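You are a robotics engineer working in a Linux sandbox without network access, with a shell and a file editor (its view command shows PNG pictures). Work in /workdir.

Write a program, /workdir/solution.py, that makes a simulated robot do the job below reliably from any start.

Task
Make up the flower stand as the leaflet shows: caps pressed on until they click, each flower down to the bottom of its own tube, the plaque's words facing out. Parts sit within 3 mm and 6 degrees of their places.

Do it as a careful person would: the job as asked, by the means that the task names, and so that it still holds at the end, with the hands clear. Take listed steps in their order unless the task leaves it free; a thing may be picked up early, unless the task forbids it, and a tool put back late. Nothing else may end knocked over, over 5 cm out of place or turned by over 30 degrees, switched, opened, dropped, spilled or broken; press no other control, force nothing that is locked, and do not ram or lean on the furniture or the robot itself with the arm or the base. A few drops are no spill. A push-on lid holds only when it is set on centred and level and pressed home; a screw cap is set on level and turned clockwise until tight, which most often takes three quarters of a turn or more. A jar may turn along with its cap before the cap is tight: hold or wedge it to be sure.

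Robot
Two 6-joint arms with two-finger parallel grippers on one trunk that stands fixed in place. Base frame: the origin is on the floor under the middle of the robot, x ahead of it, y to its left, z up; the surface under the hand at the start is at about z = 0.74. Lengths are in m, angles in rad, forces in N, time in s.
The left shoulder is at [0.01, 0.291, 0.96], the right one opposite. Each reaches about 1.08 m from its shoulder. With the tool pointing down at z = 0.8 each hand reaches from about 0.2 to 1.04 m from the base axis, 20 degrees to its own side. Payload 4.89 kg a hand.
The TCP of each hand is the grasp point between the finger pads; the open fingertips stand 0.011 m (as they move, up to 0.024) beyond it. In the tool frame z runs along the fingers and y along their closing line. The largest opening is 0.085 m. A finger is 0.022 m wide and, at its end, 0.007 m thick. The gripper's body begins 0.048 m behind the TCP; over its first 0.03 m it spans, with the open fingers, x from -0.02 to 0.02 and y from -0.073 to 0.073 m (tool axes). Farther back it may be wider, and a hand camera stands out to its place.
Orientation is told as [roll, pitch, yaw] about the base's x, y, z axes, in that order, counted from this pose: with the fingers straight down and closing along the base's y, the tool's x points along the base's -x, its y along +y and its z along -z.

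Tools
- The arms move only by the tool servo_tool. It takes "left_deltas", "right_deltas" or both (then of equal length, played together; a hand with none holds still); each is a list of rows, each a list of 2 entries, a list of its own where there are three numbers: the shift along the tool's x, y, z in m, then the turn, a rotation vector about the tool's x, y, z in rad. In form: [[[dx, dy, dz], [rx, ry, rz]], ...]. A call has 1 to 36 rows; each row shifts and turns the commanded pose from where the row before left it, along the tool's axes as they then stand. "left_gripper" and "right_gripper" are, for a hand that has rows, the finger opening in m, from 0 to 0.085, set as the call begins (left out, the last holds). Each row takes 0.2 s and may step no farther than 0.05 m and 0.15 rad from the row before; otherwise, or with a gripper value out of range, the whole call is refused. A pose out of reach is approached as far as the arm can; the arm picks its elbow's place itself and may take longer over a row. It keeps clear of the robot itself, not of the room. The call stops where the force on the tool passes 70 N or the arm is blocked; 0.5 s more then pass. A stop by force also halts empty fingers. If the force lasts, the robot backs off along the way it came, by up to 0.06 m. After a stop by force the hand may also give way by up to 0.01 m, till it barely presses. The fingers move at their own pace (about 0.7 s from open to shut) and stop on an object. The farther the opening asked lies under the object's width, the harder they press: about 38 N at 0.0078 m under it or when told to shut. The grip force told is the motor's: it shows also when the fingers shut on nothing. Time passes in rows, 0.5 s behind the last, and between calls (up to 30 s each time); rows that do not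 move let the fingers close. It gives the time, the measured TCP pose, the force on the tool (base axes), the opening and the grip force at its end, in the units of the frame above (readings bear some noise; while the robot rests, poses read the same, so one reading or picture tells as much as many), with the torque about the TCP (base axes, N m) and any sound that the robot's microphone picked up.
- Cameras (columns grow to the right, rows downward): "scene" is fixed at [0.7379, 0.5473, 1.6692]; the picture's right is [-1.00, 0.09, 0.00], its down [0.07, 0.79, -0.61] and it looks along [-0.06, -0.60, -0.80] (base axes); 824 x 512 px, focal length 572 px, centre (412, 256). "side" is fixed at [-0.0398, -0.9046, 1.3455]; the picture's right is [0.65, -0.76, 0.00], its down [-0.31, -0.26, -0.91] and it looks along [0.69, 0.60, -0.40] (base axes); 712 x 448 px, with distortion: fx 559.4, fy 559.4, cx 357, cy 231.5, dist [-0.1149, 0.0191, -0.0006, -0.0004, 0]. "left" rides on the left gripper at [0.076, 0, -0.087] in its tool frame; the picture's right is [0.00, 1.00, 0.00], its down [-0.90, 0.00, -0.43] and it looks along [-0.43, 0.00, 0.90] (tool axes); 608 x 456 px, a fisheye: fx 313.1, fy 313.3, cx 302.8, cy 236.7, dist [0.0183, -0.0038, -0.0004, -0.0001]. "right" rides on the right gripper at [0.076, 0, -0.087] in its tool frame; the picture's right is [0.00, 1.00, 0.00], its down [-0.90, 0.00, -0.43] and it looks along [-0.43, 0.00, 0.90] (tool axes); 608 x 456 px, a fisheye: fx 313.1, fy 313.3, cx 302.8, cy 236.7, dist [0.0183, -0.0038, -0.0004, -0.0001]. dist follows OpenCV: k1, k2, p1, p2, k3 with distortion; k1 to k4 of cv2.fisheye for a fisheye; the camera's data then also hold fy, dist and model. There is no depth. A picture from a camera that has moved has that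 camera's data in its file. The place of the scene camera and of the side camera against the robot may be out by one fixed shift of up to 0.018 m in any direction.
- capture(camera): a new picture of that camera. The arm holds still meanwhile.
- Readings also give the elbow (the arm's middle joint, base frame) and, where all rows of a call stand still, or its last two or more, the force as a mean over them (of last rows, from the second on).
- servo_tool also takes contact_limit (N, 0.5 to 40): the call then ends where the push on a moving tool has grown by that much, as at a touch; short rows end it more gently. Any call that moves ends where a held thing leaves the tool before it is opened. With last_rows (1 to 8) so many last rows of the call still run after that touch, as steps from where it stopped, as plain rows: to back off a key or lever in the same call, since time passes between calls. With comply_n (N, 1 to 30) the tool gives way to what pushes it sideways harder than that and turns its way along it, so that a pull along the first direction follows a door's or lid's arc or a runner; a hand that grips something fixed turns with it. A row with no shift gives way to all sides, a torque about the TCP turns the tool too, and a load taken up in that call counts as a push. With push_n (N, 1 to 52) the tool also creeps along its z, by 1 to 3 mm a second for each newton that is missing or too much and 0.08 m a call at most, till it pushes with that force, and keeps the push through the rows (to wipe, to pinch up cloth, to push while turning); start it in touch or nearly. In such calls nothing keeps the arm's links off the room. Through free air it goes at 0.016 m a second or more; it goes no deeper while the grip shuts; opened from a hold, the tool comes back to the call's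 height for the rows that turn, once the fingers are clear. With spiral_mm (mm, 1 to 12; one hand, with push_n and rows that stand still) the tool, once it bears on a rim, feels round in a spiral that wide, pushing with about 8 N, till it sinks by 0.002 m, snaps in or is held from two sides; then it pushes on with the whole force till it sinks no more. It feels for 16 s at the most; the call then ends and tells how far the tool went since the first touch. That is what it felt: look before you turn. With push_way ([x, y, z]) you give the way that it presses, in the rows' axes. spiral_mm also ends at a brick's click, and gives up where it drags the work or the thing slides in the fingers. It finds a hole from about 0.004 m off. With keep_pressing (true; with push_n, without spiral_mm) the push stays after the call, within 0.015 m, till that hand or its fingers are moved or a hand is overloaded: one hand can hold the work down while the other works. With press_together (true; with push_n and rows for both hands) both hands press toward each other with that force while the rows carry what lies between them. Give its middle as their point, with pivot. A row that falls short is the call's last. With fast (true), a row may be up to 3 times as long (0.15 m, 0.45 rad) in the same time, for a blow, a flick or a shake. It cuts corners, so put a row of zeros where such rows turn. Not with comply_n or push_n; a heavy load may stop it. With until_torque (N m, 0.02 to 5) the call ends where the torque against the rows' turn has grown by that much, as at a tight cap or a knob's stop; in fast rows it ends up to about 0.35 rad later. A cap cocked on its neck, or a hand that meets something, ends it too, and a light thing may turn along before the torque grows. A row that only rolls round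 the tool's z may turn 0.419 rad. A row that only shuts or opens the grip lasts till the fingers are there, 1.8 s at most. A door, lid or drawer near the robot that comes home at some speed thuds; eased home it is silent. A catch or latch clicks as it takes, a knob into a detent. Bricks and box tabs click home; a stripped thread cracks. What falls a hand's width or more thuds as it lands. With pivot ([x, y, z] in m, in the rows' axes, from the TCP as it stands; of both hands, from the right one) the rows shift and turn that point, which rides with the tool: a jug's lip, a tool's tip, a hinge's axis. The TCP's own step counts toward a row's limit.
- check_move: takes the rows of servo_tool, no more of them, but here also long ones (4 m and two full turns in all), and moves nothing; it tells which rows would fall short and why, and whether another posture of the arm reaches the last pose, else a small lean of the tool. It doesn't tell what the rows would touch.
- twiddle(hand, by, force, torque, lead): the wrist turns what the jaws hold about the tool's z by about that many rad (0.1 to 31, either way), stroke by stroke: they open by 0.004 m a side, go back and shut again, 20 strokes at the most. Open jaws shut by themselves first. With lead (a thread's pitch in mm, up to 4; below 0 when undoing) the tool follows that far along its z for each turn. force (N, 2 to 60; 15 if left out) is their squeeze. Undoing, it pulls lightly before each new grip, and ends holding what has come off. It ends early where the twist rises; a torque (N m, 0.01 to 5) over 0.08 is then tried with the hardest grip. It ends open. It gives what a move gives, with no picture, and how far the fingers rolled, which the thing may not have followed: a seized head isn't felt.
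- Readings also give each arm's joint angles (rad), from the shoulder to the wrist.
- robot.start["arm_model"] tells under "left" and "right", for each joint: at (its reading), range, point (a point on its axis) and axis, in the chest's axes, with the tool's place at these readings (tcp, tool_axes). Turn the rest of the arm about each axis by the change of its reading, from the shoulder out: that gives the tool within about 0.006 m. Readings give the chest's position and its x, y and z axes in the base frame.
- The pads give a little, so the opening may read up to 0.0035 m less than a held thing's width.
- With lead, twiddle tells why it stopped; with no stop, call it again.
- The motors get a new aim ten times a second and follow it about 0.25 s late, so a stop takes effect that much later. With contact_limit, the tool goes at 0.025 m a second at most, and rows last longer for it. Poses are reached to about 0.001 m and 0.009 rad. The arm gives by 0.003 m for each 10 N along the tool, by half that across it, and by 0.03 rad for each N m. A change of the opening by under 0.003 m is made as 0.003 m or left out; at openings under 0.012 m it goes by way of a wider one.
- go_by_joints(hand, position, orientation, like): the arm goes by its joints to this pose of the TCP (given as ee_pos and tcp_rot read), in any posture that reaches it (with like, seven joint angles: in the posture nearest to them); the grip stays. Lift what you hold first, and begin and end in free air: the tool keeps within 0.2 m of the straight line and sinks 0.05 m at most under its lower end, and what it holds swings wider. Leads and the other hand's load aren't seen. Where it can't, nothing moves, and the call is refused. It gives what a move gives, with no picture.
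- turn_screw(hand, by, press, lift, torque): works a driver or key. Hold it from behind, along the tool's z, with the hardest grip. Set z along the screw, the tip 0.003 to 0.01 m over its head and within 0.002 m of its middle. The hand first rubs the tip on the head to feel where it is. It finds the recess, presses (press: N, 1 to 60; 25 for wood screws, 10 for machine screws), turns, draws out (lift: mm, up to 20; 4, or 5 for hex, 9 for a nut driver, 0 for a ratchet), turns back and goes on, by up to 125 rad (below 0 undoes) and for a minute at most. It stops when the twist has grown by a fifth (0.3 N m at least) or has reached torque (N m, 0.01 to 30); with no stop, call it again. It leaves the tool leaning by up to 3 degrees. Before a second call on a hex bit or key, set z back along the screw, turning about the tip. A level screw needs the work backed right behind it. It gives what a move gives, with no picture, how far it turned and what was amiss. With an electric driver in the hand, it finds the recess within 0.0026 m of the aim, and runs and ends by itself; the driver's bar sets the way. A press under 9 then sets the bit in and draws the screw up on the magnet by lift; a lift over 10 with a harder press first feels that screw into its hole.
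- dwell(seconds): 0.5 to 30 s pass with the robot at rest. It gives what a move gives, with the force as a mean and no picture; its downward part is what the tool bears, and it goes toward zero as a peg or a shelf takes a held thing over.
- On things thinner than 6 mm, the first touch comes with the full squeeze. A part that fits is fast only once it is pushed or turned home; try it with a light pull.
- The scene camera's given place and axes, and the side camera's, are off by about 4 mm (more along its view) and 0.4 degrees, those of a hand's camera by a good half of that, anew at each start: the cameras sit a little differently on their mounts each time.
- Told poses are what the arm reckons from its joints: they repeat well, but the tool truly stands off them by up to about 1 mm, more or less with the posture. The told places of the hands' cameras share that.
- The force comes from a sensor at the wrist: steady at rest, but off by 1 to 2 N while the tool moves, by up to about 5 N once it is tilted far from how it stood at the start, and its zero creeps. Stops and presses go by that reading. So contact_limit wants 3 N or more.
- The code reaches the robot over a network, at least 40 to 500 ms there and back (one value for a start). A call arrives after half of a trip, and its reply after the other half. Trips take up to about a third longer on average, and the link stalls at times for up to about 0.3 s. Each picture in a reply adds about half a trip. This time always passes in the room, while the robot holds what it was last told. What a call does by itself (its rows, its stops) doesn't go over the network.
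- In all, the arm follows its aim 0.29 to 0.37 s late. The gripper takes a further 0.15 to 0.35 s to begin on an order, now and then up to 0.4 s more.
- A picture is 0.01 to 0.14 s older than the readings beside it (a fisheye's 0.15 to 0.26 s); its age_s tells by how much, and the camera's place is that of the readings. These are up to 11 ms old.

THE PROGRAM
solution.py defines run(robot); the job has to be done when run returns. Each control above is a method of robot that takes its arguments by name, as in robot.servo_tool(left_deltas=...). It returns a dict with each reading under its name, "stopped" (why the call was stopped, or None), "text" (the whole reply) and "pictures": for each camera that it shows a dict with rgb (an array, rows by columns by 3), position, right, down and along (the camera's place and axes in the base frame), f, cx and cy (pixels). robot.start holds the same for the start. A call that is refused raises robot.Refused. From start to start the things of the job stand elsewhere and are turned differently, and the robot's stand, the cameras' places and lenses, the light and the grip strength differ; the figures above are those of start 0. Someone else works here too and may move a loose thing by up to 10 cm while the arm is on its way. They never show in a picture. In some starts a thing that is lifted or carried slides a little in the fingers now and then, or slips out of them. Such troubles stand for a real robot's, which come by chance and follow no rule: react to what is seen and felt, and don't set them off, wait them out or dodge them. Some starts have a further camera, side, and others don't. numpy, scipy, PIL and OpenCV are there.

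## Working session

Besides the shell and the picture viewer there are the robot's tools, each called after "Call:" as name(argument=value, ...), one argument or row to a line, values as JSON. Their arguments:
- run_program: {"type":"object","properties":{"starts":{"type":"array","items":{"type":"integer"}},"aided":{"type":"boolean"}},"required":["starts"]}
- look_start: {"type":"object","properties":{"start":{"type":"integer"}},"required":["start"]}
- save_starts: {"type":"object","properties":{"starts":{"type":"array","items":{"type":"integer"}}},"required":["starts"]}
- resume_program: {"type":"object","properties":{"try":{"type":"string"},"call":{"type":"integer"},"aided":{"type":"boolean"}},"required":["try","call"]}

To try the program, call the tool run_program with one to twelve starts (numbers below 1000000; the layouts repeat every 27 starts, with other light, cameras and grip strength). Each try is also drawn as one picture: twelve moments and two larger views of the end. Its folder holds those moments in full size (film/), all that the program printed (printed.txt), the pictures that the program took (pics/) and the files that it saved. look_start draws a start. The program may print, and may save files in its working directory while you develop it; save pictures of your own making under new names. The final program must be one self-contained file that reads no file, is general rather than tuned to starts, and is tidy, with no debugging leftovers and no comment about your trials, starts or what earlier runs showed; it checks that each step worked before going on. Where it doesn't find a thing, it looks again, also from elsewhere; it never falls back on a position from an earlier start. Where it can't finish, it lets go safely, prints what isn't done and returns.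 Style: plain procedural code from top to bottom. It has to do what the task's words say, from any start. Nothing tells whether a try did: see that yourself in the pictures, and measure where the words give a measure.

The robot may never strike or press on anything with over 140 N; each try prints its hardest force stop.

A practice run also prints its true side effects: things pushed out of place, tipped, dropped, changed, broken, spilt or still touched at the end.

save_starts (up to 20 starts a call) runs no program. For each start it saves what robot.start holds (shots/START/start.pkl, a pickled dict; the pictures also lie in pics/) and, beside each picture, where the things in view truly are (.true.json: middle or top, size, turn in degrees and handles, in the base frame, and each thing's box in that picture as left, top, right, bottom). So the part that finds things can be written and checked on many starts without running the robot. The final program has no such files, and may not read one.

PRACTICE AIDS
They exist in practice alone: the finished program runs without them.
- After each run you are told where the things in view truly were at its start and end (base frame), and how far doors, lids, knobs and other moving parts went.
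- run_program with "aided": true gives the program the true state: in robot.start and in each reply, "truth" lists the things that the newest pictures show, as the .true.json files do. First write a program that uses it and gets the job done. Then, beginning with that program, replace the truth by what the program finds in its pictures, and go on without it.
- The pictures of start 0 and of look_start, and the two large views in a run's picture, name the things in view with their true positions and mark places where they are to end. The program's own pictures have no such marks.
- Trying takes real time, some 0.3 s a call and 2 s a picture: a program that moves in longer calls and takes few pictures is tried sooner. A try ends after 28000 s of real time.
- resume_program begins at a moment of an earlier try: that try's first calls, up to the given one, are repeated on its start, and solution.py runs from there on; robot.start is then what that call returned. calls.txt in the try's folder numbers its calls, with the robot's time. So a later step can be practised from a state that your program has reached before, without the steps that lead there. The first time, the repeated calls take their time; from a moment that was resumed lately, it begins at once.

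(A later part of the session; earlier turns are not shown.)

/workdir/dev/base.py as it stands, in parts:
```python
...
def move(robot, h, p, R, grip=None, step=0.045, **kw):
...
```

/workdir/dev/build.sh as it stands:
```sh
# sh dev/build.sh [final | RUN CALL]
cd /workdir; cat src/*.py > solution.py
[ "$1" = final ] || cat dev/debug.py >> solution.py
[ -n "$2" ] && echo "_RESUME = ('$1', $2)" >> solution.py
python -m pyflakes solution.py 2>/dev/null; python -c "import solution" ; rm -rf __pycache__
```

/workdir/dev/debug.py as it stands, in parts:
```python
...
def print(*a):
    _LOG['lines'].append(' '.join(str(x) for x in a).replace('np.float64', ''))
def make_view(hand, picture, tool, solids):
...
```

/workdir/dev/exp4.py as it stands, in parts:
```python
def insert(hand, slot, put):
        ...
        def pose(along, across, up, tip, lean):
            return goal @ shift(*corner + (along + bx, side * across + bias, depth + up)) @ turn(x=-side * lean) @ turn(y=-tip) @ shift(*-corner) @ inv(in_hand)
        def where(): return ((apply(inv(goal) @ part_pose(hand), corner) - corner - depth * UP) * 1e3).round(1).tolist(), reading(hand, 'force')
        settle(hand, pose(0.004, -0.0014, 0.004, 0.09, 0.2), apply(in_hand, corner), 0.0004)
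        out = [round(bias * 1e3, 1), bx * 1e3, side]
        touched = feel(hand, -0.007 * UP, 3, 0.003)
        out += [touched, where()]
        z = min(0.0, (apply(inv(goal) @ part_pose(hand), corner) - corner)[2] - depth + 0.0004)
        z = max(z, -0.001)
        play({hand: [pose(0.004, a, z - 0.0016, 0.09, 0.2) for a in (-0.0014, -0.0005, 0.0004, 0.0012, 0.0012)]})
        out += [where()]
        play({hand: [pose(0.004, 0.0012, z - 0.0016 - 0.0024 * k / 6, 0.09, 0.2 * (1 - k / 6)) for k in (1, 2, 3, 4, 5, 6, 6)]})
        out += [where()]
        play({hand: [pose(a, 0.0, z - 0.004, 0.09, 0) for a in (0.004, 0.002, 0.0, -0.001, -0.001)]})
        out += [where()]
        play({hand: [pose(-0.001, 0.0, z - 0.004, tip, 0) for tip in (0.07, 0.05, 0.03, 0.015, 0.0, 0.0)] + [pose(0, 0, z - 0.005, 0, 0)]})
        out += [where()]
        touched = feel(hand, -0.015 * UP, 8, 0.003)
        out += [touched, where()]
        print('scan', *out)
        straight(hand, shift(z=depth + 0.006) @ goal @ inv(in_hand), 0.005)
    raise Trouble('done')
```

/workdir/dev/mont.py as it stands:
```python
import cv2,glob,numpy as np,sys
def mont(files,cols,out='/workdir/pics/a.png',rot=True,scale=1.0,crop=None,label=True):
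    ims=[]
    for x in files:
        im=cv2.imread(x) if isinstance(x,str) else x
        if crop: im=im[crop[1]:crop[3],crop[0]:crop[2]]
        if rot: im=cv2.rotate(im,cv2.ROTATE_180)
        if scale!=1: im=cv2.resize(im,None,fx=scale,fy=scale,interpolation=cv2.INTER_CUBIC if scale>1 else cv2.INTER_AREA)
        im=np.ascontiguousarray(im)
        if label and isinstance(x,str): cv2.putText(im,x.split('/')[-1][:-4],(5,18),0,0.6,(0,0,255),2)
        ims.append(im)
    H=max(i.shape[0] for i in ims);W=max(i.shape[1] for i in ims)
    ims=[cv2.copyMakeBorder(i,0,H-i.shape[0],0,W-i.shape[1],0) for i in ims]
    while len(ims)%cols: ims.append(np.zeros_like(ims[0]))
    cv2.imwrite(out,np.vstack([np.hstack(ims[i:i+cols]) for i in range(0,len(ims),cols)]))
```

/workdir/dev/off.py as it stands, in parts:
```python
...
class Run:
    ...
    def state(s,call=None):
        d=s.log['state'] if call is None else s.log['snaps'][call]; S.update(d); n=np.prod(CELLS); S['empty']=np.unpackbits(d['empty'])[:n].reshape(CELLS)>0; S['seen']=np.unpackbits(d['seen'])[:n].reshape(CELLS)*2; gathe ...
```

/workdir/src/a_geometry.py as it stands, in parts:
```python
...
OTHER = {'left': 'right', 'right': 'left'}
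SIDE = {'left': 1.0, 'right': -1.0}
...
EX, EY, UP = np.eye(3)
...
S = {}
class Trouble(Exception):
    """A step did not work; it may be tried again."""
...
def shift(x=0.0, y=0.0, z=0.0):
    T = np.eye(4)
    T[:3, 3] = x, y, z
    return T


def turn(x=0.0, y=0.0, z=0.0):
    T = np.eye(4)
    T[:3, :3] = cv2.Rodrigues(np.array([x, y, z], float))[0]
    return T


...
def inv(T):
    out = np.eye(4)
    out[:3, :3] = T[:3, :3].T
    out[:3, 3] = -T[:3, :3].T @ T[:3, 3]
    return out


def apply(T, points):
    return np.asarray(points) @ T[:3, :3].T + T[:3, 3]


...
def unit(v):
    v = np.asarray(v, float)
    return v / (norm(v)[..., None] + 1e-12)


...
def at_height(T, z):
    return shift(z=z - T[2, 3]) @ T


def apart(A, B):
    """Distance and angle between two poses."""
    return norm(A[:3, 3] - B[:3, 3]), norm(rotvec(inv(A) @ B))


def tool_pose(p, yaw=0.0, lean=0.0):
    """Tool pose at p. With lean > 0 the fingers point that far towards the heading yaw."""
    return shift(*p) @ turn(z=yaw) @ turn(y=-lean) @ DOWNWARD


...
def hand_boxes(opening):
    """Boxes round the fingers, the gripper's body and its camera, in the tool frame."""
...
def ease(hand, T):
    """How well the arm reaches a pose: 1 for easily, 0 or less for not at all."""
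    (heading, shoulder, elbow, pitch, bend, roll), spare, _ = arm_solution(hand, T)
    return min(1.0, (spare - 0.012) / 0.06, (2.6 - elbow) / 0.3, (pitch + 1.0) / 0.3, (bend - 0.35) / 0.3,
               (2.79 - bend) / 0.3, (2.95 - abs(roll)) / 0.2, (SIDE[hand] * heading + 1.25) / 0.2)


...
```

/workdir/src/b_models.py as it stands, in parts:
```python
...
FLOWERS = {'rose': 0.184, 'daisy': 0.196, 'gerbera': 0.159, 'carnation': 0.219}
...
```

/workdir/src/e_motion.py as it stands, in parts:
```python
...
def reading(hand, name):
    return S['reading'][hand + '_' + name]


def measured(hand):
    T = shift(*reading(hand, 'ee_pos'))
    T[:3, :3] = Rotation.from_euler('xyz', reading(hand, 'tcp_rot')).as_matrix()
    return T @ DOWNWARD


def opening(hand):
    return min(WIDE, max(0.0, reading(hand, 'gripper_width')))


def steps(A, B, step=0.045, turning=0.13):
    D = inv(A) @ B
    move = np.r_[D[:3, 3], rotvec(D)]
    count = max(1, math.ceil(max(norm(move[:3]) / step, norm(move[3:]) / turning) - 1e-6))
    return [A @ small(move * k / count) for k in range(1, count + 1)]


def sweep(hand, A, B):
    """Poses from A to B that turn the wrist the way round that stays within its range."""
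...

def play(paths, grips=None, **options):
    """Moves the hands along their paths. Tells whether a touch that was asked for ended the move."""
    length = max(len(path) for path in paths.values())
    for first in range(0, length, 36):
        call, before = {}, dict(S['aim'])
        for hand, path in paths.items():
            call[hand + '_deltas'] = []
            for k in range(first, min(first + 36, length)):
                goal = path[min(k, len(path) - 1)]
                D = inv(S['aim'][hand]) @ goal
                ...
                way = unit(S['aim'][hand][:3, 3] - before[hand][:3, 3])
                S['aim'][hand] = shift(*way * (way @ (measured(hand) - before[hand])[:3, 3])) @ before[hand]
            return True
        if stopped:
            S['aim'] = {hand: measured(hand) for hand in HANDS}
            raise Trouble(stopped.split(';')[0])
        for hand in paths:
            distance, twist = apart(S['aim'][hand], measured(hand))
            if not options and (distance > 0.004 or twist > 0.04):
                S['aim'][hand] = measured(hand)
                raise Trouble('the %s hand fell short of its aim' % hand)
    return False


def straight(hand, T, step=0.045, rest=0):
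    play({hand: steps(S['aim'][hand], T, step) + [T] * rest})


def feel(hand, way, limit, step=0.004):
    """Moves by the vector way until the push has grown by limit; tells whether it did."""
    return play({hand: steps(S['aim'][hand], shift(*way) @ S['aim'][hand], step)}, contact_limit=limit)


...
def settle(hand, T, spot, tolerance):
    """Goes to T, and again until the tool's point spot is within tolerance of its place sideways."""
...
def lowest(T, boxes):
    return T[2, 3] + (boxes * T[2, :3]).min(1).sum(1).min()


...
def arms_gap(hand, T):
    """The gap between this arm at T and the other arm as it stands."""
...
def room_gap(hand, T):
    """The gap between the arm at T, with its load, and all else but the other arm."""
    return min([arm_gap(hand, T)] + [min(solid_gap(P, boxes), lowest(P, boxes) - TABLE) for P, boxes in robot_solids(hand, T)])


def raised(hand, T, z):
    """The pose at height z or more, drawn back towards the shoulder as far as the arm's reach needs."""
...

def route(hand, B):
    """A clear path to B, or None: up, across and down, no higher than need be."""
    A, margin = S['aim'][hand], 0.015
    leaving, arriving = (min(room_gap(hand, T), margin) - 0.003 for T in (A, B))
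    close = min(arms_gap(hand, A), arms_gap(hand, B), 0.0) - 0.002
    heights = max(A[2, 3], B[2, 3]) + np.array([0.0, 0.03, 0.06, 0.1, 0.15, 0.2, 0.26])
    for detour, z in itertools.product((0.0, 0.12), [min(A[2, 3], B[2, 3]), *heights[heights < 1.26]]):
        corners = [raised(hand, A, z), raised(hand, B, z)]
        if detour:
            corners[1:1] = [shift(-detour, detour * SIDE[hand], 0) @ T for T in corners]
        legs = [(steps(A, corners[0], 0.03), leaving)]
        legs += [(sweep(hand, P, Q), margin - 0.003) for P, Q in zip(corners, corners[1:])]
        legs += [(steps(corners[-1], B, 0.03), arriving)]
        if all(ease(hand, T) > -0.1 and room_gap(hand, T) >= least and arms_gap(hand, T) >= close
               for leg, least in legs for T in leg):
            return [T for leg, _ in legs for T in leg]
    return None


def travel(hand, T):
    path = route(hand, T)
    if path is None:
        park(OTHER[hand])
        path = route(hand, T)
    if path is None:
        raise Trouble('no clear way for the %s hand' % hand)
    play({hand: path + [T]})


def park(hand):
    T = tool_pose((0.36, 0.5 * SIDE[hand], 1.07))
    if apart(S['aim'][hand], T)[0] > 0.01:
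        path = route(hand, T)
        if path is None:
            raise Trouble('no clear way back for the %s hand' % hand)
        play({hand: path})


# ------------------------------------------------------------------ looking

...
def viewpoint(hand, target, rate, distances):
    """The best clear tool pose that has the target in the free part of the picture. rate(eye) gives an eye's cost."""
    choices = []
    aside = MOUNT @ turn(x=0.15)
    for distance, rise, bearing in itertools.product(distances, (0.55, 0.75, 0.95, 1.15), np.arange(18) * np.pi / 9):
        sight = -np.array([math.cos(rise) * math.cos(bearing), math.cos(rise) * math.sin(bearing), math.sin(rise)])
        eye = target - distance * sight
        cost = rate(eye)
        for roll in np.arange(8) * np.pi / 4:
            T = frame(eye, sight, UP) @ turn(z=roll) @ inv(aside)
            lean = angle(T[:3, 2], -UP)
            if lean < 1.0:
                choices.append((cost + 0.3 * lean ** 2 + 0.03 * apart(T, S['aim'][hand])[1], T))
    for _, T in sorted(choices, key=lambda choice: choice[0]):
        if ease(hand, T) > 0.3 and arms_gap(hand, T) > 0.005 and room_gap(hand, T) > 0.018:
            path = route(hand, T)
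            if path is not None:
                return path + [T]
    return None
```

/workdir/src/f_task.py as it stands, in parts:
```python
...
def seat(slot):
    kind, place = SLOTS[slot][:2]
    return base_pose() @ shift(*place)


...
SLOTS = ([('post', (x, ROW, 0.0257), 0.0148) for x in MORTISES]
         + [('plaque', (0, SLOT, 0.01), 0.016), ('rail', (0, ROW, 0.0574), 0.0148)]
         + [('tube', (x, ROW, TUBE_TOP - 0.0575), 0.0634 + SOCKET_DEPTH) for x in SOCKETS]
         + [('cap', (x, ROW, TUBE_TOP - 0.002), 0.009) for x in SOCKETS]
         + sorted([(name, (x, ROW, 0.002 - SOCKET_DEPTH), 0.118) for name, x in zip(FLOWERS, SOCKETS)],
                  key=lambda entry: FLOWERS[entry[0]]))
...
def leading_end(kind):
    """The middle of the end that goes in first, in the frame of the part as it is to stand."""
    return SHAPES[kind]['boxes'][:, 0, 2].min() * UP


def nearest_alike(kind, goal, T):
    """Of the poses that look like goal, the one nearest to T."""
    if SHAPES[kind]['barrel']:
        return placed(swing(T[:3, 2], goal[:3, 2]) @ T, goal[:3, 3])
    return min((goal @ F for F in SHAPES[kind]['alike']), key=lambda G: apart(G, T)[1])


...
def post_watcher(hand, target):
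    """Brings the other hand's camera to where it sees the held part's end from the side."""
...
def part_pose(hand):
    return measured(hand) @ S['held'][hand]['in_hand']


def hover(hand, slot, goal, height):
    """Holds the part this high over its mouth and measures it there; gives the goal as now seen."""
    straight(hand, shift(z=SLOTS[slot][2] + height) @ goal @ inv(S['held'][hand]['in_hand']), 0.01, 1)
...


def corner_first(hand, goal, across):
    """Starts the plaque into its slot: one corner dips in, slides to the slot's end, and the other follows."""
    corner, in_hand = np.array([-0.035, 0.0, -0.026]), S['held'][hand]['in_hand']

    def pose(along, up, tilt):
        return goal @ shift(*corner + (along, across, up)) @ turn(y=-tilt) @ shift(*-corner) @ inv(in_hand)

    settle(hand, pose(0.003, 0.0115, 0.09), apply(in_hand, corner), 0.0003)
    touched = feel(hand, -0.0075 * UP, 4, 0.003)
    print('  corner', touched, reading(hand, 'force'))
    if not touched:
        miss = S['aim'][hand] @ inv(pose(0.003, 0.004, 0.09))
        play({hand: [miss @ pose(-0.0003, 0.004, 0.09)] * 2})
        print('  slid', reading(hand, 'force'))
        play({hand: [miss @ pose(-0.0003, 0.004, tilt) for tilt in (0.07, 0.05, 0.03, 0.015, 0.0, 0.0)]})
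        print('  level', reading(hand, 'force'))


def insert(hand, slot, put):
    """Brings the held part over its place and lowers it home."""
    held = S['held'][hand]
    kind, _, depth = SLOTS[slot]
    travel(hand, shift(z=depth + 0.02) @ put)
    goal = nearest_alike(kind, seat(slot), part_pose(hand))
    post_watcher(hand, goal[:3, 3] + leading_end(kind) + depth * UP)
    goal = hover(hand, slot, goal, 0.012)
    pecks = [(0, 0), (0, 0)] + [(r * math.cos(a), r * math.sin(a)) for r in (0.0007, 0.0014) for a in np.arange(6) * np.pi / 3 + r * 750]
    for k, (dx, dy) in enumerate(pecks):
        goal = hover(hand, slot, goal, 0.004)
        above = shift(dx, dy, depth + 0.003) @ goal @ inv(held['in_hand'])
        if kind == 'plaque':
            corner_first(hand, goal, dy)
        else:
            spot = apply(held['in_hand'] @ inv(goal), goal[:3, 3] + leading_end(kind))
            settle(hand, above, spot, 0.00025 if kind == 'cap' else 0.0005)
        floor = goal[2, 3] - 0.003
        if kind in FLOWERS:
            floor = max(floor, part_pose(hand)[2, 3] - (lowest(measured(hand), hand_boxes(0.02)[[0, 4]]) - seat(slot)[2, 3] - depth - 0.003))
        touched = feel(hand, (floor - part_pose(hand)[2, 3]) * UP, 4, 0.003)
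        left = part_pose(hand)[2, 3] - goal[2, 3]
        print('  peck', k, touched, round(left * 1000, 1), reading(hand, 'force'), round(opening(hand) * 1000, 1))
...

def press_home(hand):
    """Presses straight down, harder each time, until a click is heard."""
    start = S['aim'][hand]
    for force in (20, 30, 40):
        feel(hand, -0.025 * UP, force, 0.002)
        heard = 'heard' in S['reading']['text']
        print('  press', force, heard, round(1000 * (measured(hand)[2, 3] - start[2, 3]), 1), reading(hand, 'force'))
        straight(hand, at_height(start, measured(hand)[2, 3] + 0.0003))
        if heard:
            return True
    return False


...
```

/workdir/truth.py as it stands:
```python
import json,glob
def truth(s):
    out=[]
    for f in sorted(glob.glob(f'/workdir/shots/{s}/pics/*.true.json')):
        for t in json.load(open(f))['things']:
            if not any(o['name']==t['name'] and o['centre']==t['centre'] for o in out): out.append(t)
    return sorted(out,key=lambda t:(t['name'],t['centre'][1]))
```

Call:
resume_program(
  try="014_start4",
  call=98,
)

```text
start 4: the program ran to its end; ended at 240 s after 39 calls; force stops 0; side effects: ts plaque is still touched; picture: runs/016_start4/film.png
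truly, at the start (base frame, m): slate stand base middle [0.759, 0.016, 0.752], turned -89.0 degrees; stand post middle [0.908, 0.166, 0.78], turned 176.0 degrees; stand post middle [0.545, 0.169, 0.78], turned -86.0 degrees; top rail middle [0.651, -0.088, 0.746], turned 98.0 degrees; water tube middle [0.903, 0.445, 0.805], turned -90.0 degrees; short rose middle [0.883, -0.099, 0.752], turned 43.0 degrees; water tube middle [0.903, 0.385, 0.805], turned -90.0 degrees; short daisy middle [0.91, -0.461, 0.754], turned 144.0 degrees; water tube middle [0.902, 0.325, 0.805], turned -90.0 degrees; short gerbera middle [0.743, -0.448, 0.755], turned 148.0 degrees; water tube middle [0.902, 0.265, 0.805], turned -90.0 degrees; short carnation middle [1.02, -0.338, 0.754], turned -162.0 degrees; gift plaque middle [0.747, -0.258, 0.772], turned -76.0 degrees; tube cap middle [0.6, 0.114, 0.747], turned 16.0 degrees; tube cap middle [0.644, 0.174, 0.747], turned -90.0 degrees; tube cap middle [0.975, 0.3, 0.747], turned 23.0 degrees
truly, at the end (base frame, m): slate stand base middle [0.759, 0.017, 0.752], turned -89.0 degrees; stand post middle [0.768, -0.121, 0.79], turned 91.0 degrees; stand post middle [0.766, 0.154, 0.79], turned -88.0 degrees; top rail middle [0.651, -0.088, 0.746], turned 98.0 degrees; water tube middle [0.903, 0.445, 0.805], turned -90.0 degrees; short rose middle [0.883, -0.099, 0.752], turned 43.0 degrees; water tube middle [0.903, 0.385, 0.805], turned -90.0 degrees; short daisy middle [0.91, -0.461, 0.754], turned 144.0 degrees; water tube middle [0.902, 0.325, 0.805], turned -90.0 degrees; short gerbera middle [0.743, -0.448, 0.755], turned 148.0 degrees; water tube middle [0.902, 0.265, 0.805], turned -90.0 degrees; short carnation middle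 [1.02, -0.338, 0.754], turned -162.0 degrees; gift plaque middle [0.728, 0.019, 0.792], turned -89.0 degrees; tube cap middle [0.6, 0.114, 0.747], turned 16.0 degrees; tube cap middle [0.644, 0.174, 0.747], turned -90.0 degrees; tube cap middle [0.975, 0.3, 0.747], turned 23.0 degrees
placed 2 cpu 3 | TROUBLE the right hand fell short of its aim
```

```bash
cd /workdir; cat $(ls -d runs/* | tail -1)/log.txt | cut -c1-330 | tr -d ',' 
```

```text
0 FILL 2 plaque call 98 t 173
1   look plaque 0.74 [ 0.3 15.1]
2   plan right 0.06 [ 0.746 -0.258  0.8  ] 1 0 0.027
3   measure [((0.96) [0.4 1.0]) ((0.98) [0.8 1.6])] 0.87 [-0.3 -0.1  0.8] [ 5.8  3.  -3.2]
4   measure [((0.96) [0.6 1.2]) ((0.98) [0.8 1.6])] 0.83 [0.1 0.2 0.1] [ 2.1 -3.2 -1.5]
5 scan 0.4 0.0 1.0 True ([3.8 -1.3 -0.0] [0.6 -0.2 1.0]) ([3.5 -0.4 -0.2] [0.0 0.0 3.4]) ([2.7 -0.2 -3.9] [0.8 -0.1 -0.4]) ([-0.0 -0.3 -3.8] [2.6 -4.3 0.8]) ([-0.4 -0.4 -4.0] [2.8 -2.0 2.2]) True ([-0.7 0.1 -15.6] [1.6 0.3 -0.1])
6   measure [((0.95) [0.6 0.8]) ((0.98) [0.8 1.5])] 0.83 [0.2 0.3 0. ] [-3.  -4.6  1. ]
7 TROUBLE the right hand fell short of its aim
```

```bash
cd /workdir; python - <<'E'
p='src/e_motion.py'; s=open(p).read()
s=s.replace("""                S['aim'][hand] = measured(hand)
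                raise Trouble('the %s hand fell short of its aim' % hand)""","""                print('  short', distance, twist, S['reading']['text'][:600])
                S['aim'][hand] = measured(hand)
                raise Trouble('the %s hand fell short of its aim' % hand)""")
open(p,'w').write(s)
E
python - <<'E'
exec(open('/workdir/dev/off.py').read())
for r in ('016_start4','014_start2'):
    R=Run(r); print(R.log['state']['reading']['text'][:900]); print(open(R.run+'/calls.txt').read()[-150:])
E
```

```text
time: 239.9
left_ee_pos: [0.6207, 0.0571, 0.8899]
left_tcp_rot: [-0.002, -0.724, -0.351]
left_force: [0.5, 0.7, -1.3]
left_moment: [-0.16, -0.05, -0.08]
left_gripper_width: 0.0595
left_gripper_force: 0.1
left_joint angles: [0.379, 0.503, 0.0, 2.058, 3.285, 1.588, 0.021]
left_elbow: [0.2481, 0.338, 1.332]
right_ee_pos: [0.7274, 0.0215, 0.8199]
right_tcp_rot: [0.0, 0.075, 1.585]
right_force: [0.5, -4.0, 8.7]
right_moment: [0.08, 0.11, 0.02]
right_gripper_width: 0.0028
right_gripper_force: 30.2
right_joint angles: [0.436, 0.922, 0.0, 1.051, 1.941, 1.639, -1.147]
right_elbow: [0.3641, -0.2709, 1.2171]
right joints allow a turn about the tool's z of: [4.189, -1.92]
chest position: [-0.0004, -0.0001, 0.9599]
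chest axes: [[1.0, 0.0, 0.0002], [0.0, 1.0, 0.0001], [-0.0002, -0.0001, 1.0]]
4 s capture
132 231.8 s servo_tool
133 233.1 s servo_tool
134 234.5 s servo_tool
135 236.1 s servo_tool
136 238.2 s servo_tool
137 239.9 s servo_tool

time: 385.5
left_ee_pos: [0.6143, 0.1476, 0.9074]
left_tcp_rot: [-0.007, -0.028, -0.288]
left_force: [0.3, 0.6, 0.3]
left_moment: [-0.09, 0.06, 0.0]
left_gripper_width: 0.0371
left_gripper_force: 0.0
left_joint angles: [0.234, 0.393, 0.0, 1.731, 2.152, 1.562, -0.054]
left_elbow: [0.216, 0.3751, 1.3531]
right_ee_pos: [0.3598, -0.4985, 1.0745]
right_tcp_rot: [-0.003, 0.002, -0.004]
right_force: [-0.3, 0.4, -0.4]
right_moment: [-0.06, -0.04, 0.0]
right_gripper_width: 0.06
right_gripper_force: 0.1
right_joint angles: [-0.7, -0.522, 0.0, 2.124, 1.602, 1.574, -0.696]
right_elbow: [-0.0979, -0.2781, 1.328]
right joints allow a turn about the tool's z of: [3.665, -2.269]
chest position: [0.0001, -0.0002, 0.9598]
chest axes: [[1.0, 0.0, 0.0], [0.0, 1.0, 0.0], [0.0, 0.0, 1.0]]
67.4 s servo_tool
198 373.9 s servo_tool
199 375.3 s servo_tool
200 377.0 s servo_tool
201 377.3 s capture
202 377.8 s capture
203 385.5 s servo_tool
```

```bash
cd /workdir; python - <<'E'
p='src/e_motion.py'; s=open(p).read()
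s=s.replace("def play(paths, grips=None, **options):\n    \"\"\"Moves the hands along their paths. Tells whether a touch that was asked for ended the move.\"\"\"","def play(paths, grips=None, slack=0.005, **options):\n    \"\"\"Moves the hands along their paths, to within slack. Tells whether a touch that was asked for ended the move.\"\"\"")
s=s.replace("(distance > 0.004 or twist > 0.04)","(distance > slack or twist > 10 * slack)")
open(p,'w').write(s)
p='dev/exp4.py'; s=open(p).read()
a=s.index("        play({hand: [pose(0.004, a, z"); b=s.index("        touched = feel(hand, -0.015")
s=s[:a]+'''        play({hand: [pose(0.004, a, z - 0.002, 0.09, 0.2) for a in (-0.0014, -0.0004, 0.0006, 0.0016, 0.0026, 0.0026)]}, slack=0.01)
        out += [where()]
        play({hand: [pose(0.004, 0.0026, z - 0.002 - 0.0025 * k / 6, 0.09, 0.2 * (1 - k / 6)) for k in (1, 2, 3, 4, 5, 6, 6)]}, slack=0.01)
        out += [where()]
        play({hand: [pose(a, 0.0, z - 0.0045, 0.09, 0) for a in (0.004, 0.002, 0.0, -0.0018, -0.0018)]}, slack=0.01)
        out += [where()]
        play({hand: [pose(-0.0018, 0.0, z - 0.0045, tip, 0) for tip in (0.07, 0.05, 0.03, 0.015, 0.0, 0.0)] + [pose(0, 0, z - 0.005, 0, 0)]}, slack=0.01)
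        out += [where()]
'''+s[b:]
open(p,'w').write(s)
E
sh dev/build.sh 014_start4 98; cat dev/exp4.py >> solution.py
```

```text
(no output)
```

Call:
resume_program(
  try="014_start4",
  call=98,
)

```text
start 4: the program ran to its end; ended at 372 s after 135 calls; force stops 0; side effects: ts plaque is still touched; picture: runs/017_start4/film.png
truly, at the start (base frame, m): slate stand base middle [0.759, 0.016, 0.752], turned -89.0 degrees; stand post middle [0.908, 0.166, 0.78], turned 176.0 degrees; stand post middle [0.545, 0.169, 0.78], turned -86.0 degrees; top rail middle [0.651, -0.088, 0.746], turned 98.0 degrees; water tube middle [0.903, 0.445, 0.805], turned -90.0 degrees; short rose middle [0.883, -0.099, 0.752], turned 43.0 degrees; water tube middle [0.903, 0.385, 0.805], turned -90.0 degrees; short daisy middle [0.91, -0.461, 0.754], turned 144.0 degrees; water tube middle [0.902, 0.325, 0.805], turned -90.0 degrees; short gerbera middle [0.743, -0.448, 0.755], turned 148.0 degrees; water tube middle [0.902, 0.265, 0.805], turned -90.0 degrees; short carnation middle [1.02, -0.338, 0.754], turned -162.0 degrees; gift plaque middle [0.747, -0.258, 0.772], turned -76.0 degrees; tube cap middle [0.6, 0.114, 0.747], turned 16.0 degrees; tube cap middle [0.644, 0.174, 0.747], turned -90.0 degrees; tube cap middle [0.975, 0.3, 0.747], turned 23.0 degrees
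truly, at the end (base frame, m): slate stand base middle [0.759, 0.017, 0.752], turned -90.0 degrees; stand post middle [0.768, -0.12, 0.79], turned 91.0 degrees; stand post middle [0.766, 0.154, 0.79], turned -88.0 degrees; top rail middle [0.651, -0.088, 0.746], turned 98.0 degrees; water tube middle [0.903, 0.445, 0.805], turned -90.0 degrees; short rose middle [0.883, -0.099, 0.752], turned 43.0 degrees; water tube middle [0.903, 0.385, 0.805], turned -90.0 degrees; short daisy middle [0.91, -0.461, 0.754], turned 144.0 degrees; water tube middle [0.902, 0.325, 0.805], turned -90.0 degrees; short gerbera middle [0.743, -0.448, 0.755], turned 148.0 degrees; water tube middle [0.902, 0.265, 0.805], turned -90.0 degrees; short carnation middle [1.02, -0.338, 0.754], turned -162.0 degrees; gift plaque middle [0.729, 0.019, 0.795], turned -90.0 degrees; tube cap middle [0.6, 0.114, 0.747], turned 16.0 degrees; tube cap middle [0.644, 0.174, 0.747], turned -90.0 degrees; tube cap middle [0.975, 0.3, 0.747], turned 23.0 degrees
placed 2 cpu 5 | TROUBLE done
```

```bash
cd /workdir; cat $(ls -d runs/* | tail -1)/log.txt | cut -c1-330 | tr -d ',()' 
```

```text
0 FILL 2 plaque call 98 t 173
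1   look plaque 0.8 [0.7 9.8]
2   plan right 0.06 [ 0.746 -0.257  0.8  ] 0 0 0.027
3   measure [0.96 [0.7 1.2] 0.98 [0.7 1.1]] 0.82 [-0.2 -0.2 -1.6] [-5.2  5.2  2.3]
4   measure [0.96 [0.7 0.7] 0.98 [0.6 1.5]] 0.87 [-0.1  0.5 -0. ] [ 8.5 -3.1 -6.4]
5 scan 0.4 0.0 1.0 True [3.9 -0.8 0.0] [0.8 0.2 1.0] [3.1 0.6 -2.2] [-2.5 -0.6 1.4] [3.2 1.2 -4.9] [-2.0 -0.2 -0.3] [-0.5 -0.0 -4.4] [2.4 -4.9 0.6] [-1.0 0.0 -4.5] [1.3 -1.4 1.3] True [-1.1 0.1 -15.4] [1.1 -1.1 1.5]
6   measure [0.96 [0.4 0.9] 0.98 [0.6 1.3]] 0.86 [ 0.7  0.1 -0. ] [  1.  -13.4  -6.3]
7 scan -0.7 0.0 1.0 True [3.7 -2.3 -0.2] [0.6 -0.2 0.5] [2.3 0.2 -0.5] [-0.3 0.0 2.5] [2.6 0.6 -3.9] [0.2 0.1 -0.3] [0.2 0.1 -3.9] [3.3 -6.4 0.2] [-0.3 0.1 -3.8] [2.2 -3.6 1.5] False [-0.5 0.1 -15.5] [2.6 -3.6 7.5]
8   measure [0.96 [0.4 1.2] 0.98 [0.6 1.4]] 0.8 [ 0.2 -0.3  0. ] [  0.4 -24.8   9.3]
9 scan 1.5 0.0 1.0 False [3.9 -0.2 -2.4] [0.5 -0.1 0.3] [1.8 0.3 -3.0] [-5.1 0.1 2.0] [1.3 0.8 -4.8] [-2.8 0.6 1.0] [0.2 0.7 -5.1] [0.5 -7.7 0.9] [-0.8 0.7 -5.5] [0.7 -3.1 2.0] True [-0.9 0.5 -15.2] [-0.5 -0.4 1.5]
10   measure [0.96 [0.7 1.0] 0.98 [0.6 1.1]] 0.86 [ 0.4  0.  -0.2] [  2.8 -18.7  -1.3]
11 scan -0.3 0.5 1.0 True [4.2 -2.0 0.0] [0.8 -0.5 0.8] [1.8 0.4 -1.6] [-3.4 0.3 0.7] [2.1 0.9 -4.2] [-1.1 -0.3 -0.9] [-0.1 -0.4 -4.3] [1.3 -6.7 1.5] [-0.7 -0.2 -4.3] [2.2 -2.2 1.1] True [-0.7 -0.1 -15.6] [1.5 -0.3 0.6]
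12   measure [0.96 [0.9 0.7] 0.98 [0.6 1.1]] 0.83 [ 0.3 -0.1  0.4] [ -2.9 -17.2   5.5]
13 scan 1.1 -0.5 1.0 False [3.2 -0.4 -2.7] [0.4 0.4 0.7] [1.4 0.1 -2.6] [-4.9 0.0 1.8] [1.2 0.9 -4.9] [-3.8 -0.8 1.6] [-0.4 0.3 -5.6] [0.6 -8.0 1.3] [-0.8 0.2 -5.8] [0.2 -3.9 0.9] True [-0.9 0.3 -15.2] [0.7 -0.8 0.9]
14   measure [0.96 [0.8 0.5] 0.98 [0.6 1.0]] 0.85 [ 0.7 -0.2  0.3] [ -8.8 -11.5   2.3]
15 scan 0.0 -0.5 1.0 True [3.5 -1.3 0.9] [0.1 -0.5 0.7] [1.8 -0.3 -2.2] [-2.4 0.0 1.5] [1.7 0.4 -4.6] [-2.6 -0.6 0.6] [-0.0 -0.3 -4.7] [0.6 -8.5 1.4] [-0.4 -0.0 -4.6] [0.3 -4.9 2.7] True [-0.3 -0.6 -14.9] [1.6 -2.2 1.0]
16   measure [0.96 [0.6 0.5] 0.98 [0.6 1.0]] 0.83 [ 0.2 -0.1 -0.1] [ 5.9 -9.3  1.3]
17 scan 0.8 0.5 1.0 False [4.6 -0.9 -2.7] [0.6 0.1 1.0] [2.4 -0.4 -2.8] [-6.7 -0.6 2.7] [2.2 0.4 -4.9] [-3.8 -0.8 2.7] [-0.2 -0.0 -5.8] [-0.8 -6.2 1.9] [-0.7 -0.1 -5.9] [-0.4 -1.5 0.5] True [-0.9 0.0 -14.7] [0.7 -0.3 0.9]
18   measure [0.96 [0.8 0.5] 0.98 [0.6 0.9]] 0.86 [-0.1  0.1 -0.3] [  1.4 -15.2  -4.8]
19 scan -1.1 0.0 1.0 True [3.8 -1.8 0.1] [0.5 0.2 0.5] [1.7 -0.0 -1.8] [-1.6 0.6 0.2] [2.3 0.5 -4.2] [0.0 0.2 -0.1] [-0.2 -0.7 -4.0] [2.3 -8.0 0.5] [-0.8 -0.8 -3.8] [2.5 -3.3 2.3] True [-0.8 -0.9 -15.4] [2.5 -3.2 0.2]
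20   measure [0.96 [1.1 0.9] 0.98 [0.8 1.0]] 0.85 [0.8 0.1 0.1] [ -1.1 -20.4   7.6]
21 scan 1.9 0.0 1.0 True [3.9 0.4 0.4] [1.3 -0.1 0.1] [0.8 3.5 0.6] [-1.3 -0.4 4.3] [1.1 3.9 0.3] [0.0 -0.8 8.5] [-3.9 2.4 0.3] [1.4 -3.0 7.5] [-5.0 2.2 1.2] [0.1 3.8 10.4] True [-4.2 1.9 0.7] [-0.2 0.1 0.1]
22 TROUBLE done
```

```bash
cd /workdir; cat > /tmp/v.py <<'E'
exec(open('/workdir/dev/off.py').read())
for r in ('014_start1','014_start3'):
    R=Run(r); R.state()
    hand='right'; A=S['aim'][hand]; B=tool_pose((0.36,-0.5,1.07))
    print(A[:3,3],A[:3,2],S['aim']['left'][:3,3], room_gap(hand,A), arms_gap(hand,A), ease(hand,A))
    for z in (A[2,3],1.07,1.2):
        c=[raised(hand,A,z),raised(hand,B,z)]
        for leg in (steps(A,c[0],0.03),sweep(hand,c[0],c[1])):
            print(z,[(round(ease(hand,T),1),int(1e3*room_gap(hand,T)),int(1e3*arms_gap(hand,T))) for T in leg[:9]])
E
python /tmp/v.py | sed 's/np.float64//g' | tr -d ',' | cut -c1-200
```

```text
[ 0.64 -0.15  0.88] [ 0.1   0.75 -0.65] [ 0.63 -0.08  0.91] 0.019237348726589363 -0.006598113028964424 1.0
0.8781739727683411 [(1.0 19 -6)]
0.8781739727683411 [(1.0 27 -9) (1.0 30 -7) (1.0 30 4) (1.0 30 20) (1.0 30 37) (1.0 30 53) (1.0 30 68) (1.0 30 84) (1.0 30 100)]
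1.07 [(1.0 30 -7) (1.0 30 -14) (1.0 30 -14) (1.0 30 -23) (1.0 30 -23) (1.0 30 -24) (1.0 30 -26)]
1.07 [(1.0 30 -11) (1.0 30 6) (1.0 30 25) (1.0 30 37) (1.0 30 52) (1.0 30 69) (1.0 30 87) (1.0 30 106) (1.0 30 125)]
1.2 [(1.0 30 -7) (1.0 30 -13) (1.0 30 -17) (1.0 30 -17) (1.0 30 -17) (1.0 30 -26) (1.0 30 -22) (1.0 30 -25) (1.0 30 -24)]
1.2 [(1.0 30 5) (1.0 30 19) (1.0 30 35) (1.0 30 52) (1.0 30 69) (1.0 30 88) (1.0 30 106) (1.0 30 125) (1.0 30 145)]
[ 0.66 -0.02  0.88] [-0.16  0.74 -0.65] [0.62 0.04 0.91] 0.02244473353452319 -0.0035950189624388944 1.0
0.8780307103458985 [(1.0 22 -3)]
0.8780307103458985 [(1.0 28 -7) (1.0 30 -7) (1.0 30 7) (1.0 30 25) (1.0 30 44) (1.0 30 64) (1.0 30 84) (1.0 30 105) (1.0 30 126)]
1.07 [(1.0 30 -8) (1.0 30 -18) (1.0 30 -18) (1.0 30 -19) (1.0 30 -20) (1.0 30 -27) (1.0 30 -30)]
1.07 [(1.0 30 -16) (1.0 30 3) (1.0 30 23) (1.0 30 40) (1.0 30 58) (1.0 30 78) (1.0 30 100) (1.0 30 122) (1.0 30 145)]
1.2 [(1.0 30 -8) (1.0 30 -15) (1.0 30 -18) (1.0 30 -19) (1.0 30 -20) (1.0 30 -30) (1.0 30 -26) (1.0 30 -31) (1.0 30 -31)]
1.2 [(1.0 30 0) (1.0 30 14) (1.0 30 31) (1.0 30 50) (1.0 30 72) (1.0 30 94) (1.0 30 117) (1.0 30 140) (1.0 30 164)]
```

```bash
cd /workdir
python - <<'E'
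p='src/e_motion.py'; s=open(p).read()
a=s.index("def route(hand, B):"); b=s.index("def travel(hand, T):")
s=s[:a]+'''def ways_out(hand, T):
    """Poses from which the hand may rise: where it is, drawn back along its fingers, or away from the other hand."""
    away = unit((T - S['aim'][OTHER[hand]])[:3, 3] * (1, 1, 0))
    return [T, T @ shift(z=-0.08), shift(*0.09 * away + 0.02 * UP) @ T]


def route(hand, B):
    """A clear path to B, or None: up, across and down, no higher than need be."""
    A, margin = S['aim'][hand], 0.015
    leaving, arriving = (min(room_gap(hand, T), margin) - 0.003 for T in (A, B))
    close = min(arms_gap(hand, A), arms_gap(hand, B), 0.0) - 0.006
    verdicts = {}

    def leg(P, Q, least):
        key = P.tobytes() + Q.tobytes()
        if key not in verdicts:
            path = sweep(hand, P, Q) if apart(P, Q)[1] > 0.01 else steps(P, Q, 0.03)
            clear = all(ease(hand, T) > -0.1 and room_gap(hand, T) >= least and arms_gap(hand, T) >= close for T in path)
            verdicts[key] = path if clear else None
        return verdicts[key]

    heights = max(A[2, 3], B[2, 3]) + np.array([0.0, 0.03, 0.06, 0.1, 0.15, 0.2, 0.26])
    for detour, start, end, z in itertools.product((0.0, 0.12), ways_out(hand, A), ways_out(hand, B),
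                                                   [min(A[2, 3], B[2, 3]), *heights[heights < 1.26]]):
        high = [raised(hand, start, z), raised(hand, end, z)]
        if detour:
            high[1:1] = [shift(-detour, detour * SIDE[hand], 0) @ T for T in high]
        corners, path = [A, start, *high, end, B], []
        for P, Q, least in zip(corners, corners[1:], [leaving] * 2 + [margin - 0.003] * (len(high) - 1) + [arriving] * 2):
            part = leg(P, Q, least) if sum(apart(P, Q)) > 1e-5 else []
            if part is None:
                break
            path += part
        else:
            return path
    return None


'''+s[b:]
s=s.replace("        play({hand: path})\n\n\n# ---","        play({hand: path + [T]})\n\n\n# ---")
s=s.replace("arms_gap(hand, T) > 0.005 and room_gap(hand, T) > 0.018","arms_gap(hand, T) > 0.015 and room_gap(hand, T) > 0.018")
open(p,'w').write(s)

p='src/f_task.py'; s=open(p).read()
a=s.index("def corner_first("); b=s.index("def press_home(hand):")
s=s[:a]+'''def corner_first(hand, goal, across):
    """Starts the plaque into its slot: a corner dips in and slides to the slot's side and end; the rest follows."""
    in_hand, depth = S['held'][hand]['in_hand'], SLOTS[2][2]
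    side = -np.sign(goal[:3, 1] @ (S['aim'][OTHER[hand]] - goal)[:3, 3])
    corner = np.array([-0.035, 0.0015 * side, -0.026])

    def pose(x, y, z, tip, lean):
        place = corner + np.array([x, side * y + across, z]) / 1000 + depth * UP
        return goal @ shift(*place) @ turn(x=-side * lean) @ turn(y=-tip) @ shift(*-corner) @ inv(in_hand)

    settle(hand, pose(4, -1.4, 4, 0.09, 0.2), apply(in_hand, corner), 0.0004)
    feel(hand, -0.007 * UP, 3, 0.003)
    z = np.clip(1000 * (apply(inv(goal) @ part_pose(hand), corner)[2] - corner[2] - depth) + 0.4, -1, 0)
    play({hand: [pose(4, y, z - 2, 0.09, 0.2) for y in (-1.4, -0.4, 0.6, 1.6, 2.6, 2.6)]
          + [pose(4, 2.6, z - 2 - 2.5 * share, 0.09, 0.2 - 0.2 * share) for share in np.r_[1:7, 6] / 6]
          + [pose(x, 0, z - 4.5, 0.09, 0) for x in (4, 2, 0, -1.8, -1.8)]
          + [pose(-1.8, 0, z - 4.5, tip, 0) for tip in (0.07, 0.05, 0.03, 0.015, 0, 0)] + [pose(0, 0, z - 5, 0, 0)]}, slack=0.012)


def feel_round(hand, millimetres, force):
    """Feels round for the hole below the held part, and pushes it in."""
    down = -S['aim'][hand][2, :3]
    play({hand: [S['aim'][hand]]}, push_n=force, spiral_mm=millimetres, push_way=down.tolist())
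    print('  spiral', S['reading']['stopped'], S['reading']['text'][:300].split('time:')[0], [l for l in S['reading']['text'].split('\\n') if not l.startswith(('left', 'right', 'chest', 'time'))], (1000 * (measured(hand) - S['aim'][hand])[:3, 3]).round(1))
    S['aim'][hand] = measured(hand)


def insert(hand, slot, put):
    """Brings the held part over its place and lowers it home."""
    held = S['held'][hand]
    kind, _, depth = SLOTS[slot]
    travel(hand, shift(z=depth + 0.02) @ put)
    goal = nearest_alike(kind, seat(slot), part_pose(hand))
    post_watcher(hand, goal[:3, 3] + leading_end(kind) + depth * UP)
    goal = hover(hand, slot, goal, 0.012)
    pecks = [(0, 0), (0, 0)] + [(r * math.cos(a), r * math.sin(a)) for r in (0.0007, 0.0014) for a in np.arange(6) * np.pi / 3 + r * 750]
    for k, (dx, dy) in enumerate(pecks):
        goal = hover(hand, slot, goal, 0.004)
        above = shift(dx, dy, depth + 0.003) @ goal @ inv(held['in_hand'])
        if kind == 'plaque':
            corner_first(hand, goal, 1000 * dy)
        else:
            spot = apply(held['in_hand'] @ inv(goal), goal[:3, 3] + leading_end(kind))
            settle(hand, above, spot, 0.00025 if kind == 'cap' else 0.0004)
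        floor = goal[2, 3] - 0.003
        if kind in FLOWERS:
            floor = max(floor, part_pose(hand)[2, 3] - (lowest(measured(hand), hand_boxes(0.02)[[0, 4]]) - seat(slot)[2, 3] - depth - 0.003))
        for n in range(3):
            touched = feel(hand, (floor - part_pose(hand)[2, 3]) * UP, 7 if kind == 'plaque' else 4, 0.003)
            left = part_pose(hand)[2, 3] - goal[2, 3]
            print('  peck', k, touched, round(left * 1000, 1), reading(hand, 'force'), round(opening(hand) * 1000, 1))
            if touched and 0.0022 < left < depth - 0.001 and kind != 'tube':
                touched = feel(hand, (floor - part_pose(hand)[2, 3] - 0.003) * UP, 9, 0.003)
                left = part_pose(hand)[2, 3] - goal[2, 3]
                print('  more', touched, round(left * 1000, 1), reading(hand, 'force'))
            if not touched or left < 0.0025:
                return goal
            if kind not in ('post', 'rail', 'tube') or n == 2:
                break
            feel_round(hand, 2, 6)
        straight(hand, at_height(S['aim'][hand], above[2, 3]), 0.01)
    raise Trouble('the %s does not go in' % kind)


'''+s[b:]
open(p,'w').write(s)
E
sh dev/build.sh
```

```text
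(no output)
```

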